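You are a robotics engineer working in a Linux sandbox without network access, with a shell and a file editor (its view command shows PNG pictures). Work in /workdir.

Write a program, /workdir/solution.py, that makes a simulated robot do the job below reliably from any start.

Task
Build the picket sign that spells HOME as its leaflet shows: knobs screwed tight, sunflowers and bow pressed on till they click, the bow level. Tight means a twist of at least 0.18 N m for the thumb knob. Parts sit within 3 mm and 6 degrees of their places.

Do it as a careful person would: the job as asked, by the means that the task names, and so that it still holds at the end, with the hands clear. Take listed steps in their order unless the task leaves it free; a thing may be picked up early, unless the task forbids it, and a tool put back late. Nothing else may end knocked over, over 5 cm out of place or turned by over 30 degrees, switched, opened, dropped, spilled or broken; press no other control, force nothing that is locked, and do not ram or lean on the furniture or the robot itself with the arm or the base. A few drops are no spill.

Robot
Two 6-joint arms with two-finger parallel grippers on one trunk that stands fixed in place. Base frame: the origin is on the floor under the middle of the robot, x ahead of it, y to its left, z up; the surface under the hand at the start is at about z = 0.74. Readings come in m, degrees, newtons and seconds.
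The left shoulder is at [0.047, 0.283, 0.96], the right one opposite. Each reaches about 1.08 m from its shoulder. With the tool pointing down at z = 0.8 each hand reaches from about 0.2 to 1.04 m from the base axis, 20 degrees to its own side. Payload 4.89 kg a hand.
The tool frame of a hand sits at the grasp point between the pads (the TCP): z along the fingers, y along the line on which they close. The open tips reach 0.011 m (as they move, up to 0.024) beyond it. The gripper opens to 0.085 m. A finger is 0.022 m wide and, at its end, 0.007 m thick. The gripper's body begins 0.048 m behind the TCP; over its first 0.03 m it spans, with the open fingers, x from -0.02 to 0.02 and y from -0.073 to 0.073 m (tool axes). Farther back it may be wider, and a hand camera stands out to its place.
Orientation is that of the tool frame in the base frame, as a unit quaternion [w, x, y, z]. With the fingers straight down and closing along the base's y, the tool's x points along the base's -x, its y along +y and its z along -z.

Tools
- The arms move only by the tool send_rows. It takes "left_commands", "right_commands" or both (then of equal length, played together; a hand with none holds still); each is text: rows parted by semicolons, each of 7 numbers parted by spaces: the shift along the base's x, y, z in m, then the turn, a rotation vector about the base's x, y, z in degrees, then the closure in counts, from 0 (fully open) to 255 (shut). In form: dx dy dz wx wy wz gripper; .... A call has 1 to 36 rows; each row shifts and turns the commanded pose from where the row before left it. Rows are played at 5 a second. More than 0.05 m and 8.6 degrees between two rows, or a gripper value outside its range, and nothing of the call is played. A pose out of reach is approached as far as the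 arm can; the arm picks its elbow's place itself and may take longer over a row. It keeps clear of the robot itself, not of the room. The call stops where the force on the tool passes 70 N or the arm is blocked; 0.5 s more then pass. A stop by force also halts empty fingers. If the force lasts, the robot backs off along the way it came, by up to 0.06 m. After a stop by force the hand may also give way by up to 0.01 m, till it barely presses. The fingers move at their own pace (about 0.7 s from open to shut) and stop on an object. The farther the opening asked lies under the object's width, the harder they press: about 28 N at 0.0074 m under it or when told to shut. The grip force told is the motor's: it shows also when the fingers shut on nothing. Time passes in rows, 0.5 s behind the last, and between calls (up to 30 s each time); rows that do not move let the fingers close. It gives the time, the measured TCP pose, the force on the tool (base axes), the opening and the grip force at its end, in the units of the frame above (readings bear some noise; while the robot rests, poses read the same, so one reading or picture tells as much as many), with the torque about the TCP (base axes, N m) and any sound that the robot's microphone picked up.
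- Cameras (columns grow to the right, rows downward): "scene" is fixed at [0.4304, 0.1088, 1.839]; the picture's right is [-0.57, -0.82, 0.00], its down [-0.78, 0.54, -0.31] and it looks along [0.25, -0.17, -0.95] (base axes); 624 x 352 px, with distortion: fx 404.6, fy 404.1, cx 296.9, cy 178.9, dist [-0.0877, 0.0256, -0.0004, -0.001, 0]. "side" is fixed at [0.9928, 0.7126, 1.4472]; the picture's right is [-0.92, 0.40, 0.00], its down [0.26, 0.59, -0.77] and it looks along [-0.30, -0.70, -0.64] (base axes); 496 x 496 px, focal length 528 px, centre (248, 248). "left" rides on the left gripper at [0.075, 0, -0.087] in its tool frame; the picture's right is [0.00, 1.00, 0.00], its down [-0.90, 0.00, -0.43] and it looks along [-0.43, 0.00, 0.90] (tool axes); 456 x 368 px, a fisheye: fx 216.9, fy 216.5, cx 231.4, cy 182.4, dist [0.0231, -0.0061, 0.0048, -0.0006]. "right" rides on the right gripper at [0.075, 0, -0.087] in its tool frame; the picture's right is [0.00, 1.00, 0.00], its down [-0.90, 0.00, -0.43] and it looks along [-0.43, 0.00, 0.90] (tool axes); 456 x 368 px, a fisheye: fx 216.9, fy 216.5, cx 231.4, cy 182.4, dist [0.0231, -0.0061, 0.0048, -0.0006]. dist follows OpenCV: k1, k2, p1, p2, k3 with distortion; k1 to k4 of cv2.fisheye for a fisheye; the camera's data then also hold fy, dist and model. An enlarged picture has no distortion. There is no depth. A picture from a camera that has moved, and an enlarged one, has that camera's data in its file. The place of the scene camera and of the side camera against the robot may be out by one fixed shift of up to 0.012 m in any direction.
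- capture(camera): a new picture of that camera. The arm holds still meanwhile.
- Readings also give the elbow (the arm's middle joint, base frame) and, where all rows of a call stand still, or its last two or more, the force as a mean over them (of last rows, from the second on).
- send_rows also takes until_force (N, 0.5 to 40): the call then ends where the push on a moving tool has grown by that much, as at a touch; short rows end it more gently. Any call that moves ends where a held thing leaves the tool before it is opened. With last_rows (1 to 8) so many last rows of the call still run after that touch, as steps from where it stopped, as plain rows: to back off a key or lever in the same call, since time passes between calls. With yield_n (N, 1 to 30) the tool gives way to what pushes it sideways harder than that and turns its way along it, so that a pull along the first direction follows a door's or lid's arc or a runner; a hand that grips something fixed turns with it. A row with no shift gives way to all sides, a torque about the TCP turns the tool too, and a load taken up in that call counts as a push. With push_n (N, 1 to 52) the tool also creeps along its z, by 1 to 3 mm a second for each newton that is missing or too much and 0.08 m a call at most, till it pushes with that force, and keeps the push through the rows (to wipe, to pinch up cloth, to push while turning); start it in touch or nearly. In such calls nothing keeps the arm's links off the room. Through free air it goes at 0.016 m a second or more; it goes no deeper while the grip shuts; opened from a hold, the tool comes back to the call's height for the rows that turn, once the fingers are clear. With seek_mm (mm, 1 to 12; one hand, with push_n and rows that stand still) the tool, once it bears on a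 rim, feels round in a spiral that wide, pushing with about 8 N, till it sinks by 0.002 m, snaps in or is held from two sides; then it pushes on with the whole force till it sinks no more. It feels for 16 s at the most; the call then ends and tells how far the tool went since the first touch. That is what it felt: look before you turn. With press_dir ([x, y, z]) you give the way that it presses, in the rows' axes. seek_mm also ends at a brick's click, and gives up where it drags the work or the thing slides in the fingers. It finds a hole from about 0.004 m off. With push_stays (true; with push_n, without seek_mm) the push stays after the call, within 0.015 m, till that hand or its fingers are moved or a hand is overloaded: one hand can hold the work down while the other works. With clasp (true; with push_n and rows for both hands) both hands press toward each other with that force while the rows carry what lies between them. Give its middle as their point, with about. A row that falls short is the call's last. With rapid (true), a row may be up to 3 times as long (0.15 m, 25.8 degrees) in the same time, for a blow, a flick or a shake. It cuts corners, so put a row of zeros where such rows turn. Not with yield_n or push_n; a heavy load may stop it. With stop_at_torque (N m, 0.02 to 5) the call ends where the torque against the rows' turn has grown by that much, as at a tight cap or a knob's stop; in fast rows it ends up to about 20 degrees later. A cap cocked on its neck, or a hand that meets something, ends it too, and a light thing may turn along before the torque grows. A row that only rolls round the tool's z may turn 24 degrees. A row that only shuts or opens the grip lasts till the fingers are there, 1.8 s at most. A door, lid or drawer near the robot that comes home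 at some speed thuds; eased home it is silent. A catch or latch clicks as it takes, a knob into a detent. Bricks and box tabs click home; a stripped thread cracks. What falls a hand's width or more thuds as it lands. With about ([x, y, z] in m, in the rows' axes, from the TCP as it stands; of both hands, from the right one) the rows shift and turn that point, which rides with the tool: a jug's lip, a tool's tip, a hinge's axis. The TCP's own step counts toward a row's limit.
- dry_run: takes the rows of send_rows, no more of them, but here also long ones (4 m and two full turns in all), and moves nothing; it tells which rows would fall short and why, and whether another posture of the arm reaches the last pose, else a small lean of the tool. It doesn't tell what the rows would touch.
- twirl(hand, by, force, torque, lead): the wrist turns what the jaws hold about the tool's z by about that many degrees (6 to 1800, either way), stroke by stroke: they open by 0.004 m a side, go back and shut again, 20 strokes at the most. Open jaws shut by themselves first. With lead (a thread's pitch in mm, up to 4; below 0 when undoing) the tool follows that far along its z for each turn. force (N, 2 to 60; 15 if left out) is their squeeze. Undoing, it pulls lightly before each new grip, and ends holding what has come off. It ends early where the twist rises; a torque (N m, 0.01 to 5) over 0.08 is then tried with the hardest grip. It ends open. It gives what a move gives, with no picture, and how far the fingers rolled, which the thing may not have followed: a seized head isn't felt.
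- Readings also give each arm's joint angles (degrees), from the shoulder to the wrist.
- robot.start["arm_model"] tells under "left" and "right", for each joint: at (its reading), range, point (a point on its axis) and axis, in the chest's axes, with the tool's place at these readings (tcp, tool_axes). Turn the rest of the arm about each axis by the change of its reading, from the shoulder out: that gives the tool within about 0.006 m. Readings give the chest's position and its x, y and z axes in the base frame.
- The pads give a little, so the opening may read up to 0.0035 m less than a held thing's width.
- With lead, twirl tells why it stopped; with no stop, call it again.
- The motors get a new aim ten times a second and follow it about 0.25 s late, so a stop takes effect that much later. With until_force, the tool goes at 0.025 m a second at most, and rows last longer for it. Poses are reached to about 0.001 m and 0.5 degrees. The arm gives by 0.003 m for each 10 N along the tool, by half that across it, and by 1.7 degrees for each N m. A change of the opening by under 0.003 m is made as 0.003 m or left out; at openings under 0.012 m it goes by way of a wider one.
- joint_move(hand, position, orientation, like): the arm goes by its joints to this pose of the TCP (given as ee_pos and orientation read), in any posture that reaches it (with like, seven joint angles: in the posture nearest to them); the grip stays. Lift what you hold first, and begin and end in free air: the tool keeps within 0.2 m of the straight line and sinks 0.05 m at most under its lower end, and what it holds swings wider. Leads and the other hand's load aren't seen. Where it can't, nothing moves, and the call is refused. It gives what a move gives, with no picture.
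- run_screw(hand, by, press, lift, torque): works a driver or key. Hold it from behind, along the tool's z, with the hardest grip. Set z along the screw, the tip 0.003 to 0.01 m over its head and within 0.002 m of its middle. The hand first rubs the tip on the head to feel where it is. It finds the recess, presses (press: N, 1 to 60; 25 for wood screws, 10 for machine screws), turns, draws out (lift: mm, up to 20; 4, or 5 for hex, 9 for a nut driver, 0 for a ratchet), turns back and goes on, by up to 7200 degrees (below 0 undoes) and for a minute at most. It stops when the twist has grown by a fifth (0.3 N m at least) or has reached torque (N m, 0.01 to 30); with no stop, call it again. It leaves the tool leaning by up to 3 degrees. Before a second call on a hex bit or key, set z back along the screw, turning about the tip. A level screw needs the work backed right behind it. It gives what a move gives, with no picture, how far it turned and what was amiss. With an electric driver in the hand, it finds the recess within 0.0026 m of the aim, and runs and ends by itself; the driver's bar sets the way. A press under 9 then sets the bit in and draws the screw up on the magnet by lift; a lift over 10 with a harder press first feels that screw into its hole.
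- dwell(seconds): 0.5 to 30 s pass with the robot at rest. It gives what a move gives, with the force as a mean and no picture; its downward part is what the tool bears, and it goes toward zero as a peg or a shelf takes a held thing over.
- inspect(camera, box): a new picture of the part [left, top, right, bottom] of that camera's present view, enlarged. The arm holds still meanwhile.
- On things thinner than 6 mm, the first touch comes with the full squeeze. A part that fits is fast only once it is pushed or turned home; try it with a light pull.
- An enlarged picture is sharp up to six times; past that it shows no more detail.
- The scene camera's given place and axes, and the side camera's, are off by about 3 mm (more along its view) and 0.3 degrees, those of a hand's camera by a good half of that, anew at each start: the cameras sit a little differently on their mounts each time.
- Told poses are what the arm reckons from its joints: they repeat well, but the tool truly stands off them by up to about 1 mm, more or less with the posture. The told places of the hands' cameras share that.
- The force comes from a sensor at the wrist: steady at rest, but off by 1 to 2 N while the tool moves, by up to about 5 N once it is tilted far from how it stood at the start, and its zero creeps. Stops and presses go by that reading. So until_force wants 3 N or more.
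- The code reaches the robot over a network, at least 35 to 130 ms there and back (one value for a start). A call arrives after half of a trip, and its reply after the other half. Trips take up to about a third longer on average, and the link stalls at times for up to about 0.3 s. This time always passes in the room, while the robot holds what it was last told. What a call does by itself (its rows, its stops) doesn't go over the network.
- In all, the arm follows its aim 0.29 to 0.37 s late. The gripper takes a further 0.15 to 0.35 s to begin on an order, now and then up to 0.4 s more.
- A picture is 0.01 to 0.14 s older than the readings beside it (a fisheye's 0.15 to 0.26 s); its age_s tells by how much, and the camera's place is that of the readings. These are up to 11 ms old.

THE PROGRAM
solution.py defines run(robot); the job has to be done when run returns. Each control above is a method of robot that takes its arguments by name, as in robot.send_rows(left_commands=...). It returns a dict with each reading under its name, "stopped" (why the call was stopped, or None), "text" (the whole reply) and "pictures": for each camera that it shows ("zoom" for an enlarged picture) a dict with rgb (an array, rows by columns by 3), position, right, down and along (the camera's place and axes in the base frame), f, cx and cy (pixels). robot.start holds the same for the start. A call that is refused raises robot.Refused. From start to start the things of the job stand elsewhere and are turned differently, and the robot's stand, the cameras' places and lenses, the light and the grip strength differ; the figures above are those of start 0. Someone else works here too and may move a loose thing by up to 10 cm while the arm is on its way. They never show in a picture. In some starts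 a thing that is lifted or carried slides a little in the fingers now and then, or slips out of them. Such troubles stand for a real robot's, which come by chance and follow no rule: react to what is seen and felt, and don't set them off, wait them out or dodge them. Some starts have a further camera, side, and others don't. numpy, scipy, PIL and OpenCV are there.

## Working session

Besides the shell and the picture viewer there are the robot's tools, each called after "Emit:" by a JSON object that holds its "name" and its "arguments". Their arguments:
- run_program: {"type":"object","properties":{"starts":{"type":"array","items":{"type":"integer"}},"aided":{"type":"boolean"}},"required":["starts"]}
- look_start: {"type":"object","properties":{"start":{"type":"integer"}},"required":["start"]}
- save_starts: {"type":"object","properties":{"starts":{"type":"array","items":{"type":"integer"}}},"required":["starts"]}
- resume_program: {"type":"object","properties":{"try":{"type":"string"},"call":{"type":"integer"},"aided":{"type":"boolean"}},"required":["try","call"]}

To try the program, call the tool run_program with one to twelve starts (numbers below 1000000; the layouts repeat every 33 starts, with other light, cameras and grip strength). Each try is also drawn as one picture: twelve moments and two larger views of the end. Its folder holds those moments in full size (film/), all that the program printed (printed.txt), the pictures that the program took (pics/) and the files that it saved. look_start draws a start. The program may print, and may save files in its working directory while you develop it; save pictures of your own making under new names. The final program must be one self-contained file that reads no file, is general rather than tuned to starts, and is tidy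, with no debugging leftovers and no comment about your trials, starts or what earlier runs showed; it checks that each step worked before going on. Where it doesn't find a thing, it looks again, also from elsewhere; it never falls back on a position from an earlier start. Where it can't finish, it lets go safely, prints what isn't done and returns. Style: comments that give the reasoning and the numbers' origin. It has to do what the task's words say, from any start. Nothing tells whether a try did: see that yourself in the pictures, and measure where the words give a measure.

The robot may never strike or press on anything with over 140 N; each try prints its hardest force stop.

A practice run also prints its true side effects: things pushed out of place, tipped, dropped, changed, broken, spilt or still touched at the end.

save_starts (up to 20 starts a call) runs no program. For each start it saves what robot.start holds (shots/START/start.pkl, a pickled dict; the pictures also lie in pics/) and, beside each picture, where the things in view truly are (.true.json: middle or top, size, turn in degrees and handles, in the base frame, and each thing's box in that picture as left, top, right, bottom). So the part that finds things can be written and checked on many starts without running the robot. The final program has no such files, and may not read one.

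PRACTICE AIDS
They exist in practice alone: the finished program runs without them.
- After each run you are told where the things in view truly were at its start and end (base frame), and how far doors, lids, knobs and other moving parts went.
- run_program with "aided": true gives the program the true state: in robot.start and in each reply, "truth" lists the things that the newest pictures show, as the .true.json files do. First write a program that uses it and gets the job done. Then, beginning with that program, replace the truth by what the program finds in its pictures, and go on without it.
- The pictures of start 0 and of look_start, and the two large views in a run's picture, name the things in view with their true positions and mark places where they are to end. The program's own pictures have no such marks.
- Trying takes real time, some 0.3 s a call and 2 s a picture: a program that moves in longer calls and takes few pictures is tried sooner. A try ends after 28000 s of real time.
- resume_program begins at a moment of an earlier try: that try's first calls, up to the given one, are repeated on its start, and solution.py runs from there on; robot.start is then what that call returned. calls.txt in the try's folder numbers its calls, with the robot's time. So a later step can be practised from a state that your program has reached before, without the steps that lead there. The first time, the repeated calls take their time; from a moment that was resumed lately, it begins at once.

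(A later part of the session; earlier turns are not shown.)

```bash
cd /workdir && cat src/70_handling.py
```

```text
# ---------------------------------------------------------------- picking up and putting down

GIVE = 0.3 * MM  # how far the arm gives along the tool for each newton
# The jaws are asked for this much less than a part's width: 7.4 mm give the full grip, and the pads
# may give by 3.5 mm. Told to shut, jaws that miss would run on into whatever is beside the part.
SQUEEZE = 0.012


def lean_cost(tool):
    return lean_of(tool) / 30 + (lean_of(tool) / 28) ** 2


def failure_cost(tool, failed):
    """Poses with the pads where they have failed before are dear, the very same ones dearer."""
    return sum(2 + 1.5 * (turn_between(tool, other) < 25) for other in failed
               if np.linalg.norm((tool - other)[:3, 3]) < 0.012
               and abs(tool[:3, 1] @ other[:3, 1]) > 0.94)


class Handling(Scene):
    """Choosing a grasp, taking a part with it and laying it down again."""

    # ---- planning

    def picks(self, part, mounting):
        """All ways to take a part where it lies, as (cost, arm, grasp), cheapest first."""
        if part.model.period == ROUND:  # turn its frame so that spin 0 closes along a level line
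            axis = part.pose[:3, 2]
            level = unit(np.cross(UP, axis * [1, 1, 0] if 1 < tilt(part.pose) < 179 else [1, 0, 0]))
            across = unit(np.cross(level, axis))
            part.pose = frame(part.pose[:3, 3], np.c_[across, np.cross(axis, across), axis])
        found = []
        for grasp in grasps_of(part, mounting):
            tool = part.pose @ grasp.tool
            if grasp.slack > 0 and lean_of(tool) < 50:
                cost = (grasp.cost + grasp.faces.cost * (3 if mounting else 1) + lean_cost(tool)
                        + abs(lean_and_spin(tool[:3, :3])[1]) / 400
                        + failure_cost(tool, part.failed))
                found += [(cost + (arm is not self.arm_for(part)), arm, grasp)
                          for arm in self.arms if self.may_go(arm, tool)]
        return sorted(found, key=lambda pick: pick[0])

    def may_go(self, arm, tool):
        """Whether an arm can work at this pose and draw back from it, clear of the parked one."""
        return (all(arm.reaches(shifted(tool, -back * tool[:3, 2])) for back in (0, 0.035))
                and arm.sense * (tool[1, 3] - self.berth(self.other(arm))[1, 3]) > 0.18)

    def rehearse(self, arm, *stations):
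        """Whether the robot would take a hand down to each pose, once the other one is parked.

        Only the robot knows where an arm meets the trunk or the other arm."""
        other, goals = self.other(arm), []
        for tool in stations:
            behind = arm.nearest(shifted(tool, -0.045 * tool[:3, 2]))
            goals += [arm.nearest(shifted(behind, 0.04 * UP)), tool, behind]
        first, then = other.strides(self.berth(other)), arm.strides(*goals)
        try:
            reply = self.robot.dry_run(**other.commands(first + [np.zeros(6)] * len(then)),
                                       **arm.commands([np.zeros(6)] * len(first) + then))
        except self.robot.Refused:  # the way winds too much for one call
            note('    REHEARSAL REFUSED')  #DEV
            return False
        if 'fall short' in reply['text']: note('      rehearsal', reply['text'])  #DEV
        return 'fall short' not in reply['text']

    def crowding(self, tool, opening, bodies, overlap=1.5 * MM):
        """A cost for how near the hand comes to things; infinite where it would hit them. The
        hand's outline is a generous one, so a little overlap is no contact yet."""
        points = hand_at(tool, opening)
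        ground = self.room.over_ground(points)
        gap = min(clearance(points, bodies), clearance(points, self.room.leaflet) - 0.008)
        if ground < 0 or gap < -overlap:
            return np.inf
        return (max(0.0, 1.5 - ground / MM) + max(0.0, 4 - gap / MM)) / 1.5

    def plan(self, part, picks, goals):
        """The cheapest way to carry a part, or None; goals(grasp) gives (cost, pose) to end in."""
        best, others = Carry(None, None, None, None, np.inf), self.others(part)
        for cost, arm, grasp in picks:
            if cost >= best.cost:
                break
            tool = part.pose @ grasp.tool
            # Wide jaws forgive more; narrow ones fit between neighbours.
            crowded, opening = min(
                (self.crowding(tool, opening, others) + extra, opening) for extra, opening in
                ((0, grasp.width + 0.016), (1, grasp.width + 0.008)))
            # A 9 mm plank may hide between two of the hand's points, but not at both depths.
            if (cost + crowded >= best.cost or np.isinf(
                    self.crowding(shifted(tool, -0.005 * tool[:3, 2]), opening, others))):
                continue
            ends = [(cost + crowded + extra + lean_cost(goal @ grasp.tool)
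                     + turn_between(goal @ grasp.tool, tool) / 400, goal)
                    for extra, goal in goals(grasp)]
            for total, goal in sorted(ends, key=lambda end: end[0]):
                if total < best.cost and self.may_go(arm, goal @ grasp.tool):
                    total += self.crowding(goal @ grasp.tool, grasp.width + 0.004, others)
                    if total < best.cost:
                        if not self.rehearse(arm, tool, goal @ grasp.tool):
                            break
                        best = Carry(arm, grasp, opening, goal, total)
        return best

    def plan_mounting(self, part, target):
        goals = [(0, goal) for goal in alike(target, part.model)]
        return self.plan(part, self.picks(part, True), lambda grasp: goals)

    def free_spots(self, part, target):
        """Flat places to put a part down: bare table, the two lanes of the board beside the back,
        which carry no support sticks, or where such a part lay at first. The nearest to the target
        come first."""
        others, spots = self.others(part) + self.room.leaflet, []

        def patch(margin):
            low, high = part.model.corners.min(0) - margin, part.model.corners.max(0) + margin
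            return list(itertools.product(*np.linspace(low, high, 24).T[:2], [0.006]))

        wide, narrow = patch(0.012), patch(0)
        for x, y in itertools.product(np.arange(-0.13, 0.3, 0.03), np.arange(-0.57, 0.58, 0.03)):
            lane = 0.18 < abs(y) < 0.25
            pose = frame(np.r_[carry(self.back.pose, [x, y, 0])[:2], BOARD_Z if lane else TABLE_Z],
                         self.back.pose[:3, :3])
            area = carry(pose, wide)
            on_board = within(self.room.board, area)
            if ((on_board.all() and np.ptp(area[:, 1]) < 0.09 if lane else not on_board.any())
                    and within(self.room.table, area, 0.02).all()
                    and clearance(area, others) > 0.008):
                spots.append(pose)
        for kind, pose in self.beds:
            area = carry(pose, narrow)
            # Pickets and rails rest on sticks, and evenly only if they lie square to the board.
            square = abs(wrap(heading(pose) - heading(self.back.pose), 180)) < 6
            if (MODELS[kind] is MODELS[part.kind] and (square or part.model.radius < 0.05)
                    and within(self.room.board, area, -0.003).all()
                    and clearance(area, others) > 0.004):
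                spots.append(pose)
        if part.model.period == 360:  # the wrist's stops may allow one way round only
            middle = frame(part.model.middle)
            spots += [pose @ middle @ frame(axes=rot_z(180)) @ inverse(middle) for pose in spots]
        return sorted(spots, key=lambda pose: np.linalg.norm(
            carry(pose, part.model.middle)[:2] - target[:2, 3]) + turn_between(pose, target) / 9000)

    @staticmethod
    def lay_downs(part, grasp, spot):
        """Poses in which to let a part go on a spot, with their costs. The hand can't lean more
        than 45 degrees, but a part rights itself from a lean, and one that is upside down gains
        by being laid on its side."""
        found, angles = [], (grasp.roll, grasp.pitch)
        tipping = part.kind in TUMBLING or part.overturned or lean_of(grasp.tool) > 45
        turns = range(0, 360, 30 if tipping and part.model.radius < 0.05 else part.model.period)
        for kept in {tuple(np.clip(angles, -lean, lean)) for lean in (25, 35, 45)}:
            tipped = frame(axes=tool_axes(grasp.spin, *kept) @ grasp.tool[:3, :3].T)
            left = tilt(tipped)
            if tipping or kept == angles:
                lowest = min(carry(tipped, part.model.corners)[:, 2].min(),
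                             hand_at(tipped @ grasp.tool, grasp.width)[:, 2].min() - 1.5 * MM)
                found += [(left / 12 if left < RIGHTING[part.kind] + 1 else left / 3,
                           shifted(spot @ frame(axes=rot_z(turn)) @ tipped, -lowest * UP))
                          for turn in turns]
        return found

    def plan_restaging(self, part, picks, target):
        """A way to lay a part down somewhere from where it can be mounted."""
        plans, lying, tried = [Carry(None, None, None, None, np.inf)], part.pose, []
        for spot in self.free_spots(part, target):
            if any(np.linalg.norm(spot - other) < 0.05 for other in tried):
                continue
            part.pose = spot
            onward = self.plan_mounting(part, target).cost
            part.pose = lying
            if onward < 5:
                tried.append(spot)
                goals = functools.partial(self.lay_downs, part, spot=spot)
                plans.append(self.plan(part, picks, goals))
                plans[-1].cost += onward
            if plans[-1].cost < 6 or len(tried) > 9:
                break
        return min(plans, key=lambda plan: plan.cost)

    def plan_handover(self, part, giver, target):
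        """The two plans that turn a picket face up; one hand can't lean far enough for that.

        The giver holds it by its edges over the back, rolled by 45 degrees. The other hand takes
        it across its thickness, rolls it on by 90 degrees and lays it down."""
        place = self.back.pose[:3, 3] + 0.1 * UP  # the lower fingers then pass 40 mm over the pegs
        roll = rot([135 * giver.sense, 0, 0])
        goals = [(0, frame(place, roll @ rot_z(turn))) for turn in (0, 180)]
        offer = self.plan(part, [(cost, arm, grasp) for cost, arm, grasp in self.picks(part, False)
                                 if arm is giver and grasp.faces is PICKET_EDGES],
                          lambda grasp: goals)
        if offer.cost == np.inf:
            return offer, offer
        lying, part.pose = part.pose, offer.goal
        # Along the picket each gripper takes up 40 mm; 30 mm more keep them apart.
        picks = [(cost, arm, grasp) for cost, arm, grasp in self.picks(part, False)
                 if arm is not giver and grasp.faces.edge and grasp.pitch == 0
                 and abs(grasp.centre[0] - offer.grasp.centre[0]) > 0.069]
        onward, part.pose = self.plan_restaging(part, picks, target), lying
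        return offer, onward

    # ---- taking

    @staticmethod
    def touch_down(arm, way, steps, force=5):
        """Move by the steps (mm) along a direction till something pushes back; short steps stop
        more gently. Tells whether something did."""
        rows = [np.r_[way * step * MM, 0, 0, 0] for step in steps]
        return bool(arm.play(rows, until_force=force))

    def hover(self, arm, tool, opening):
        arm.aim_jaws(opening)
        self.travel(arm, self.standoff(arm, shifted(tool, -0.045 * tool[:3, 2]), 0.005))

    def straddle(self, arm, tool, grasp):
        """Bring the open fingers down round a part; False if they don't get deep enough."""
        way = tool[:3, 2]
        arm.settle(shifted(tool, -0.027 * way))
        touched = self.touch_down(arm, way, [4] * 5 + [2, 2, 1, 1, 1])
        short = (tool - arm.pose)[:3, 3] @ way
        if short > (min(2.5 * MM, grasp.slack + 0.5 * MM) if touched else 5 * MM):
            note('    BLOCKED', short, touched)  #DEV
            return False
        arm.settle(shifted(tool, -way * (short + MM if touched else 0)))
        return True

    def refit(self, part, views):
        """Improve a located part's pose with a further picture; False if it has been moved."""
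        if not self.shows(views[-1], part):
            note('    MOVED')  #DEV
            return False
        lean = 0.2 if tilt(part.pose) < 1 else 2
        part.pose = fit_pose(part.model, part.pose, views, CLOSE, (2, 2, 2, lean, lean, 2),
                             self.others(part)).pose
        note('    refit', show(part.pose))  #DEV
        return True

    def close_on(self, part, plan, views):
        """Go in, correcting the aim with a picture before and after, and shut the jaws."""
        arm, grasp = plan.arm, plan.grasp
        self.hover(arm, part.pose @ grasp.tool, plan.opening)
        views = views + [arm.picture(part.surround(0.008))]
        if not (self.refit(part, views) and self.straddle(arm, part.pose @ grasp.tool, grasp)
                and self.refit(part, views + [arm.picture(part.surround(0.006))])):
            return False
        aside, way = (part.pose @ grasp.tool - arm.pose)[:3, 3], arm.pose[:3, 2]
        arm.settle(shifted(arm.pose, aside - way * (aside @ way)))
        arm.jaws(grasp.width - SQUEEZE)
        note('    gripped', arm.opening, arm.reply[arm.side + '_grasp_force'], 'hold', show(inverse(arm.pose) @ part.pose))  #DEV
        if -4.5 * MM < arm.opening - grasp.width < 2 * MM:  # the pads may give by 3.5 mm
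            return True
        note('    WRONG WIDTH')  #DEV
        arm.jaws(plan.opening)
        return False

    def take(self, part, plan, views):
        """Pick a part up, or take it over from the other hand; returns the load, or None."""
        arm, giver = plan.arm, self.other(plan.arm)
        part.failed.append(part.pose @ plan.grasp.tool)  # till it is seen to work
        if not self.close_on(part, plan, views):
            arm.slide(-0.04 * arm.pose[:3, 2])
            return None
        hold = inverse(arm.pose) @ part.pose
        # The pads centre the part between them, while it still lies at the height it had.
        hold = shifted(hold, [0, -carry(hold, plan.grasp.centre)[1], 0])
        arm.load = load = Load(arm, part, plan.grasp, hold)
        if giver.load:
            self.let_go(giver.load, 0.008)
            self.park(giver)
        self.look_at_load(load, (1.5, 1, 0.2, 0.3, 0.3, 2))
        if self.touch_down(arm, UP, [5] * 6, 6):  # no part weighs a newton, so it is caught
            note('    CAUGHT')  #DEV
            self.let_go(load)
            return None
        part.fast, part.failed = False, []
        return load

    @staticmethod
    def look_at_load(load, spread=None):
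        """Measure how the part sits in the jaws; tells whether it was seen well.

        Without a spread, it is taken for one that may have slid down or swung between the pads.
        """
        part, far = load.part, spread is None
        spread = spread or (0.5, 0.2, 2, 0.3, 1.5, 0.7)
        if part.kind == 'sunflower':  # its heart alone doesn't show a lean
            spread = spread[:3] + STILL[3:]
        part.pose = load.pose
        view = load.arm.picture(part.surround(0.005))

        def fit_from(hold):
            return fit_pose(part.model, view.tool @ hold, [view], (4,) + CLOSE, spread,
                            axes=view.tool[:3, :3])

        fit = fit_from(load.hold)
        if far and fit.share < 0.5:
            pads = frame(carry(load.hold, load.grasp.centre))
            best = max((fit_from(shifted(pads, [x, 0, z]) @ frame(axes=rot([0, pitch, 0]))
                                 @ inverse(pads) @ load.hold)
                        for x, z, pitch in itertools.product((-0.004, 0, 0.004), (0, 0.005),
                                                             (-14, -7, 0, 7, 14))),
                       key=lambda fit: fit.share)
            note('    SLID? %.2f %.2f' % (fit.share, best.share))  #DEV
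            fit = best if best.share > fit.share + 0.1 else fit
        hold, part.pose = inverse(view.tool) @ fit.pose, fit.pose
        note('    in hand', view.number, 'shift', (hold - load.hold)[:3, 3] * 1000, 'turn', rotvec(hold[:3, :3] @ load.hold[:3, :3].T), 'share %.2f' % fit.share, 'w', load.arm.opening)  #DEV
        load.hold = hold
        return fit.share > 0.25

    # ---- putting down

    @staticmethod
    def unload(arm):
        """Draw back till the tool no longer presses, or it would spring forward when opened."""
        for _ in range(4):
            if arm.force[2] > 2.5:
                arm.slide(UP * GIVE * (arm.force[2] + 1), rest=2)

    def let_go(self, load, spare=0.003):
        """Take the push off, open just enough and draw the fingers out."""
        arm = load.arm
        arm.load, load.part.pose = None, load.pose
        self.unload(arm)
        arm.jaws(load.width + spare)
        arm.slide(-0.03 * arm.pose[:3, 2], 0.01)

    def put_down(self, load, goal):
        self.travel(load.arm, shifted(load.tool_for(goal), UP * 0.03))
        self.look_at_load(load)
        if not load.arm.move(shifted(load.tool_for(goal), UP * 0.008), rest=0, until_force=6):
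            self.touch_down(load.arm, -UP, [1] * 22, 4)
        self.let_go(load, 0.01)

    def set_aside(self, load):
        """Lay a part down flat on a free place, or else where it was taken from."""
        part, others = load.part, self.others(load.part)
        note('    SET ASIDE')  #DEV
        for spot in self.free_spots(part, load.origin):
            goal = nearest_alike(spot, part.model, load.pose)
            tool = load.tool_for(goal)
            if self.may_go(load.arm, tool) and self.crowding(tool, load.width + 0.01, others) < 2:
                return self.put_down(load, goal)
        return self.put_down(load, load.origin)

    def turn_over(self, part, views, target):
        """Lay a picket face up, by handing it from one arm to the other."""
        offer, onward = min((self.plan_handover(part, giver, target) for giver in self.arms),
                            key=lambda plans: plans[0].cost + plans[1].cost)
        note('  plan TURN OVER', *[p.grasp and (p.arm.side, p.grasp.name, p.grasp.pitch, round(float(p.cost), 1), show(p.goal)) for p in (offer, onward)])  #DEV
        load = onward.cost < np.inf and self.take(part, offer, views)
        if not load:
            part.put_off += 1
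            return
        self.travel(offer.arm, load.tool_for(offer.goal))
        self.look_at_load(load)
        taken = self.take(part, onward, [])
        if taken:
            self.put_down(taken, onward.goal)
        elif offer.arm.load:
            self.set_aside(load)

    def give_up_loads(self):
        """After a slip: the part lies somewhere below the hand."""
        for arm in self.arms:
            load, arm.load = arm.load, None
            if load:
                note('    DROPPED at', show(load.pose), arm.reply['time_s'])  #DEV
                load.part.pose = frame(np.r_[load.pose[:2, 3], BOARD_Z], rot_z(heading(load.pose)))
                arm.jaws(load.width + 0.004)
```

```bash
cd /workdir && cat src/80_job.py
```

```text
# ---------------------------------------------------------------- the job

PLAQUES = ('H', 'wreath', 'M', 'E')  # from the left; the wreath stands for the O
CLICKING = ('sunflower', 'bow')
TWIST = 0.25  # N m for a knob: the 0.18 asked for, with room for the sensor's error


def leaflet_steps():
    """The leaflet's order: each part's name and its place (mm) on the back."""
    outer, inner = COLUMNS[::3], COLUMNS[1:3]
    return (
        [(colour + ' picket', (0, y, 0)) for colour, y in zip(['white', 'green'] * 2, COLUMNS)]
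        + [('rail', (x, 0, PLANK)) for x in ROWS[::-1]]
        + [('knob', (x, y, 2 * PLANK)) for y in outer for x in ROWS[::-1]]
        + [('sunflower', (x, y, 2 * PLANK)) for y in inner for x in ROWS[::-1]]
        + [(name, (0, y, PLANK)) for name, y in zip(PLAQUES, COLUMNS)]
        + [('bow', (POST_X, COLUMNS[1], PLANK + POST_SHOULDER))])


def has_clicked(arm):
    return 'snap' in arm.heard or 'click' in arm.heard


class Job(Handling):
    """The leaflet's steps, each checked by touch and by sight."""

    def place_of(self, spot):
        return self.back.pose @ frame(np.array(spot) * MM)

    def host_of(self, part, spot):
        """The part that this one goes onto."""
        if part.kind == 'plaque':
            return next(other for other in self.mounted if other.spot == (0, spot[1], 0))
        if part.kind == 'bow':
            return next(other for other in self.mounted if other.name == 'wreath')
        return self.back

    # ---- putting a part on

    def look_from_above(self, load, host, seat):
        """Hold the part just over its place, a little aside so that the camera sees that place."""
        arm, grip = load.arm, GRIPS[load.part.kind]
        tool = load.tool_for(host.pose @ seat)
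        inward = np.sign(tool[:3, 1] @ (arm.base - tool[:3, 3]))
        aside = tool[:3, :2] @ np.multiply(load.grasp.faces.aside, [MM, inward * MM]) * [1, 1, 0]
        above = shifted(tool, aside + UP * (grip.entry + 0.045))
        self.travel(arm, self.standoff(arm, above, 0.005))
        return self.follow_sign([arm.picture(self.back.surround(0.02))])

    def look_at_host(self, load, host, seat):
        """The pose of what a part goes onto, from a close-up; None if it isn't where expected."""
        arm, part, place = load.arm, load.part, host.pose @ seat
        foot = place[:3, 3]
        if host is self.back:  # of the pegs that the part takes, the one nearest to the camera
            pegs = outline(list(itertools.product(ROWS, COLUMNS)), seat[2, 3] / MM + 3)
            foot = min((foot for foot in carry(host.pose, pegs)
                        if clearance(foot[None], part.model.at(place)) < 0),
                       key=lambda foot: np.linalg.norm(foot - (arm.pose @ arm.mount)[:3, 3]))
        close = arm.picture(foot + UP * GRIPS[part.kind].entry + 0.014 * SIX_WAYS)
        fit = fit_pose(host.model, host.pose, [close], FINE, (1, 1, 0.05, 0.01, 0.01, 0.01),
                       self.others(host))
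        note('    host', close.number, (fit.pose - host.pose)[:3, 3] * 1000, 'share %.2f' % fit.share, fit.count, 'UNSEEN' * (fit.share < 0.38))  #DEV
        return fit.pose if fit.share > 0.38 else None

    def sight(self, load, host, seat):
        """Measure both the part and what it goes onto; as one camera sees both from one pose, its
        own errors cancel.

        seat is the part's place in the host's frame. Returns the tool's pose for it, or None if
        the part can't be put on as it is held.
        """
        arm, part = load.arm, load.part
        for searched in (False, True):
            there = self.look_from_above(load, host, seat)
            if not self.look_at_load(load):
                return None
            pose = self.look_at_host(load, host, seat) if there or searched else None
            if pose is None and not searched:
                self.find_sign(arm)
            else:
                break
        tool = load.tool_for((host.pose if pose is None else pose) @ seat)
        # A knob is turned about the tool's axis, so it has to lie on that axis.
        askew = part.kind == 'knob' and (lean_of(tool) > 3 or np.hypot(*load.hold[:2, 3]) > 2 * MM)
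        crowded = self.crowding(tool, load.width, self.others(part), overlap=3 * MM) == np.inf
        if askew or crowded or not arm.reaches(tool, planning=False):
            note('    BAD HOLD', show(load.hold), arm.reaches(tool), self.crowding(tool, load.width, self.others(part)))  #DEV
            return None
        return tool

    def insert(self, load, tool):
        """Lower the part onto its pegs, feeling for them if it lands on top; tells if it is on."""
        arm, grip = load.arm, GRIPS[load.part.kind]

        def height():
            return arm.pose[2, 3] - tool[2, 3]

        tool = shifted(tool, np.array(MISS.pop(len(self.mounted), (0, 0, 0))) * MM)  #DEV
        if arm.move(shifted(tool, UP * (grip.entry + 0.012)), rest=0, until_force=8):
            note('    IN THE WAY', height())  #DEV
            return False
        arm.settle(shifted(tool, UP * (grip.entry + 0.004)))
        quick = max(0, round((grip.entry / MM - 7) / 3))
        self.touch_down(arm, -UP, [1] * 9 + [3] * quick + [1] * 10)
        note('    down: height %.1f' % (height() * 1000), 'off', (arm.pose - tool)[:2, 3] * 1000, 'force', arm.force, bool(arm.reply['stopped']), arm.heard)  #DEV
        halfway = (grip.entry + grip.rest) / 2
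        home = halfway if load.part.kind in CLICKING else min(halfway, grip.rest + 2 * MM)
        if home < height() < grip.entry + MM:  # on a chamfer, or it rubs: a firmer push will do
            self.touch_down(arm, -UP, [1] * round((height() - grip.rest) / MM + 6), 9)
            note('    PUSHED: height %.1f' % (height() * 1000), 'off', (arm.pose - tool)[:2, 3] * 1000, arm.heard)  #DEV
        if height() > halfway:  # only then: on a part that is on, the spiral would drag the sign
            arm.wait(2, push_n=10, seek_mm=3, press_dir=[0, 0, -1])
            note('    SEEK: height %.1f' % (height() * 1000), 'off', (arm.pose - tool)[:2, 3] * 1000, 'force', arm.force, bool(arm.reply['stopped']), arm.heard)  #DEV
        strayed = np.linalg.norm((arm.pose - tool)[:2, 3]) > 6 * MM  # it has slid off sideways
        return has_clicked(arm) or height() < home and not strayed

    def put_on(self, load, host, seat):
        """Tells whether the part could be brought onto its pegs."""
        load.arm.heard = ''
        for _ in range(3):
            tool = self.sight(load, host, seat)
            if tool is None:
                break
            if self.insert(load, tool):
                return True
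            self.unload(load.arm)
            if self.touch_down(load.arm, UP, [2] * 14, 8):  # it is on after all, and holds
                return True
        return False

    # ---- fastening

    def screw(self, arm):
        """Run a knob down its six turns of 1 mm; tells whether it ended tight."""
        start = arm.pose[2, 3]
        for _ in range(5):
            stopped = arm.read(self.robot.twirl(hand=arm.side, by=1800, force=15, torque=TWIST,
                                                lead=1.0))['stopped']
            note('    twirl: sunk %.1f' % ((start - arm.pose[2, 3]) * 1000), 'force', arm.force, extras(arm.reply))  #DEV
            if stopped or start - arm.pose[2, 3] > 0.008:  # deeper, the tips would meet the rail
                break
        arm.jaws(0.04)
        arm.slide(0.03 * UP, 0.01)
        return 'torque asked for' in (stopped or '')

    @staticmethod
    def press(arm, most):
        """Push down by about 3 N a step till it clicks: a sunflower takes 10 N, the bow 20 N.
        Sinking by 3 mm with no click means that the fingers slide."""
        start = arm.pose[2, 3]
        for _ in range(20):
            if has_clicked(arm) or arm.force[2] > most or start - arm.pose[2, 3] > 3 * MM:
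                break
            arm.slide(-UP * 1.5 * MM, rest=2)
        note('    press: sunk %.1f' % ((start - arm.pose[2, 3]) * 1000), 'force', arm.force, arm.heard or 'NO CLICK')  #DEV
        return has_clicked(arm)

    def fasten(self, load):
        """Finish what the part needs and leave it; tells whether it is fast."""
        if load.part.kind == 'knob':
            load.arm.load = None
            return self.screw(load.arm)
        fast = load.part.kind not in CLICKING or self.press(load.arm, 30)
        self.let_go(load)
        return fast

    def fasten_again(self, load):
        """A second go at a part that stands on its peg: grip a knob anew, or press on the top of
        the others with shut fingers, which don't slide."""
        arm, part = load.arm, load.part
        tool = load.tool_for(part.pose)
        note('    AGAIN')  #DEV
        if part.kind == 'knob':
            self.hover(arm, tool, load.width + 0.012)
            return self.straddle(arm, tool, load.grasp) and self.screw(arm)
        top = np.r_[part.pose[:2, 3], part.corners[:, 2].max() + tip_reach(0)]
        tool = frame(top, rot_z(lean_and_spin(tool[:3, :3])[1]) @ DOWN)
        self.hover(arm, tool, 0)
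        arm.settle(shifted(tool, UP * 0.008))
        self.touch_down(arm, -UP, [1] * 14)
        fast = self.press(arm, 36)
        arm.slide(0.04 * UP, 0.01)
        return fast

    def level_bow(self, load, place):
        """Turn the bow on its post till it is level."""
        arm = load.arm
        note('    LEVEL BOW')  #DEV
        tool = load.tool_for(load.part.pose)
        self.hover(arm, tool, load.width + 0.008)
        if self.straddle(arm, tool, load.grasp):
            arm.jaws(load.grasp.width - SQUEEZE)
            arm.move(load.tool_for(frame(load.part.pose[:3, 3], place[:3, :3])), until_force=10)
        self.let_go(load)

    # ---- checking

    def check(self, arm, part, host, seat):
        """Look at a part that has been put on from two sides, and set its pose to what is seen.
        Returns how far it stands over its place, or None if it isn't there."""
        part.pose = host.pose @ seat
        arm.aim_jaws(FULL_OPENING)
        axes, views = rot_z(lean_and_spin(arm.pose[:3, :3])[1]) @ DOWN, []
        for side in (1, -1):
            offset = 0.04 * side * axes[:, 1] + 0.1 * UP
            self.go(arm, self.standoff(arm, frame(part.middle + offset, axes)))
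            if not views:
                self.follow_sign([arm.picture(self.back.surround(0.02))])
                part.pose = host.pose @ seat
            views.append(arm.picture(part.surround(0.01)))
        place, others = part.pose, self.others(part)
        # The others' height has been felt; a knob's hasn't, as the fingers regrip it all the time.
        heights = (0, 0.003, 0.006) if part.kind == 'knob' else (0,)
        fits = [fit_pose(part.model, shifted(place, UP * height), views, CLOSE,
                         (2, 2, 0.05, 0.01, 0.01, 4), others) for height in heights]
        note('    check', views[0].number, (fits[0].pose - place)[:2, 3] * 1000, 'turn %.2f' % wrap(heading(fits[0].pose) - heading(place)), 'shares', np.array([f.share for f in fits]))  #DEV
        fit = max(fits, key=lambda fit: fit.share + 0.1 * (fit is fits[0]))
        if fit.share < 0.3 or np.linalg.norm((fit.pose - place)[:2, 3]) > 0.004:
            note('    NOT IN PLACE')  #DEV
            return None
        part.pose = fit.pose
        return fit.pose[2, 3] - place[2, 3]

    def mount(self, load, goal, spot):
        """Put the held part on at the goal pose; tells whether it sits there and is fast."""
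        part, arm = load.part, load.arm
        host = self.host_of(part, spot)
        seat = inverse(self.place_of(host.spot)) @ goal
        if not self.put_on(load, host, seat):
            self.set_aside(load)
            return False
        part.fast = self.fasten(load)
        height = self.check(arm, part, host, seat)
        if height is not None and (not part.fast or part.kind == 'knob' and height > 2 * MM):
            part.fast = self.fasten_again(load)
            height = self.check(arm, part, host, seat)
        for _ in range(2):
            if (part.kind == 'bow' and height is not None
                    and abs(wrap(heading(part.pose) - heading(self.back.pose), 180)) > 3):
                self.level_bow(load, host.pose @ seat)
                height = self.check(arm, part, host, seat)
        return part.fast and height is not None and height < 2 * MM

    @staticmethod
    def sits(part, place):
        """Whether a part that has been fastened is within the task's 3 mm and 6 degrees."""
        pose = nearest_alike(part.pose, part.model, place)
        turn = tilt(pose) if part.model.period == ROUND else turn_between(pose, place)
        return part.fast and np.linalg.norm((pose - place)[:3, 3]) < 3 * MM and turn < 6

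    # ---- the steps

    def next_part(self, name, target):
        """The loose part to use: of those that may be the one named, the nearest to its place."""
        fitting = [part for part in self.loose if part.name == name]
        unread = [part for part in self.loose if part.name == 'plaque' and name in PLAQUES]
        side = np.sign(carry(inverse(self.back.pose), target[:3, 3])[1].round(3))
        return min(fitting or unread, default=None, key=lambda part: (
            np.linalg.norm(part.middle - target[:3, 3]) + part.put_off - self.on_sign(part)
            - 3 * side * np.clip(part.middle[1] - self.back.pose[1, 3], -0.1, 0.1)))

    def bring(self, part, views, spot):
        """One go with a located part: mount it, or lay it so that it can be mounted next time."""
        target = self.place_of(spot)
        plan = self.plan_mounting(part, target)
        direct = True
        if plan.cost > 4:  # an awkward grasp: two easy ones may be safer
            other = self.plan_restaging(part, self.picks(part, False), target)
            if other.cost + 2.5 < plan.cost or (plan.cost > 9 and other.cost < np.inf):
                plan, direct = other, False
        if plan.cost == np.inf:  # it may be easier once its neighbours are gone, or seen anew
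            note('  NO PLAN')  #DEV
            part.put_off += 1
            return False
        note('  plan', 'direct' if direct else 'RESTAGE', plan.arm.side, plan.grasp.name, 'pitch', plan.grasp.pitch, 'open %.0f' % (plan.opening * 1000), 'cost %.1f' % plan.cost, 'goal', show(plan.goal))  #DEV
        load = self.take(part, plan, views)
        if load and not direct:
            self.put_down(load, plan.goal)
        return load and direct and self.mount(load, plan.goal, spot)

    def have_a_go(self, part, views, spot):
        """Tells whether the part is mounted now. One that slips out is left for the next round."""
        try:
            if part.face_down:
                self.turn_over(part, views, self.place_of(spot))
            elif self.sits(part, self.place_of(spot)) or self.bring(part, views, spot):
                return True
        except Dropped:
            self.give_up_loads()
        return False

    def do_step(self, name, spot):
        misses = 0
        for _ in range(14):  # reading the plaques alone may take four rounds
            part = self.next_part(name, self.place_of(spot))
            setbacks = misses + (len(part.failed) + part.put_off if part else 0)
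            views = part and self.locate(part, self.arm_for(part), (0, 45, -45)[setbacks % 3])
            if views and part.name == 'plaque' and part.overturned:  # to be read, it must be turned
                self.have_a_go(part, views, spot)
            elif not views or part.name == 'plaque':
                misses += 1
                note('  MISS', misses)  #DEV
                if part is None and misses > 3:
                    raise Unfinished(f"the {name} wasn't found")
                if part is None or misses % 2 == 0:
                    self.survey()
            elif part.name == name and self.have_a_go(part, views, spot):
                part.spot, part.seat = spot, inverse(self.back.pose) @ part.pose
                self.loose.remove(part)
                self.mounted.append(part)
                return
        raise Unfinished(f"the {name} didn't go on")

    def steps_left(self):
        done = [part.spot for part in self.mounted]
        return [(name, spot) for name, spot in leaflet_steps() if spot not in done]

    def look_over(self):
        """See the finished sign once more; a top part that has left its place is loose again."""
        for arm in self.arms:
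            own = [part for part in self.mounted
                   if part.spot[1] * arm.sense > 0 and part.model not in (PICKET, RAIL)]
            points, views = np.vstack([part.surround(0.005) for part in own]), []
            arm.aim_jaws(FULL_OPENING)
            for x in (0, 0.09):
                self.travel(arm, self.standoff(arm, frame(points.mean(0) + [x, 0, 0.11], DOWN)))
                views.append(arm.picture(points))
            self.follow_sign(views)
            for part in own:
                if not any(self.shows(view, part) for view in views):
                    note('  GONE', part.name, part.spot)  #DEV
                    self.mounted.remove(part)
                    self.loose.append(part)

    def prepare(self):
        for arm in self.arms:
            self.park(arm)
        self.survey()
        self.beds = [(part.kind, part.pose) for part in self.loose]
        for arm in self.arms[::-1]:
            self.calibrate(arm)

    def build(self):
        for _ in range(2):
            for name, spot in self.steps_left():
                checkpoint(self, '%02d' % len(self.mounted))  #DEV
                note('STEP', len(self.mounted), name, spot, 't', max(a.reply['time_s'] for a in self.arms))  #DEV
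                self.do_step(name, spot)
                if len(self.mounted) == STOP: return  #DEV
            self.look_over()
            if not self.steps_left():
                return

    def withdraw(self):
        """Lay down what is still held and take both hands clear."""
        for arm in sorted(self.arms, key=lambda arm: arm.pose[2, 3]):
            try:
                if arm.load:
                    self.set_aside(arm.load)
            except Dropped:
                self.give_up_loads()
            self.park(arm)


MISS, STOP = {}, 99  #DEV
def run(robot):
    robot = Counted(robot)  #DEV
    if STATE: globals()['Job'] = functools.partial(restore, blob=STATE, cls=globals()['Job'])  #DEV
    job = Job(robot)
    if STATE: job.prepare = lambda: 0  #DEV
    try:
        job.prepare()
        job.build()
    except Exception as reason:  # whatever has gone wrong, the hands must still let go and leave
        print('Stopped:', reason)
        import traceback; note('TRACE', traceback.format_exc())  #DEV
    try:
        job.withdraw()
    except (Unfinished, robot.Refused) as reason:
        print("The hands couldn't be taken clear:", reason)
    left = [name for name, _ in job.steps_left()]
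    print('Not mounted: ' + ', '.join(left) if left else 'The sign is finished.')
```

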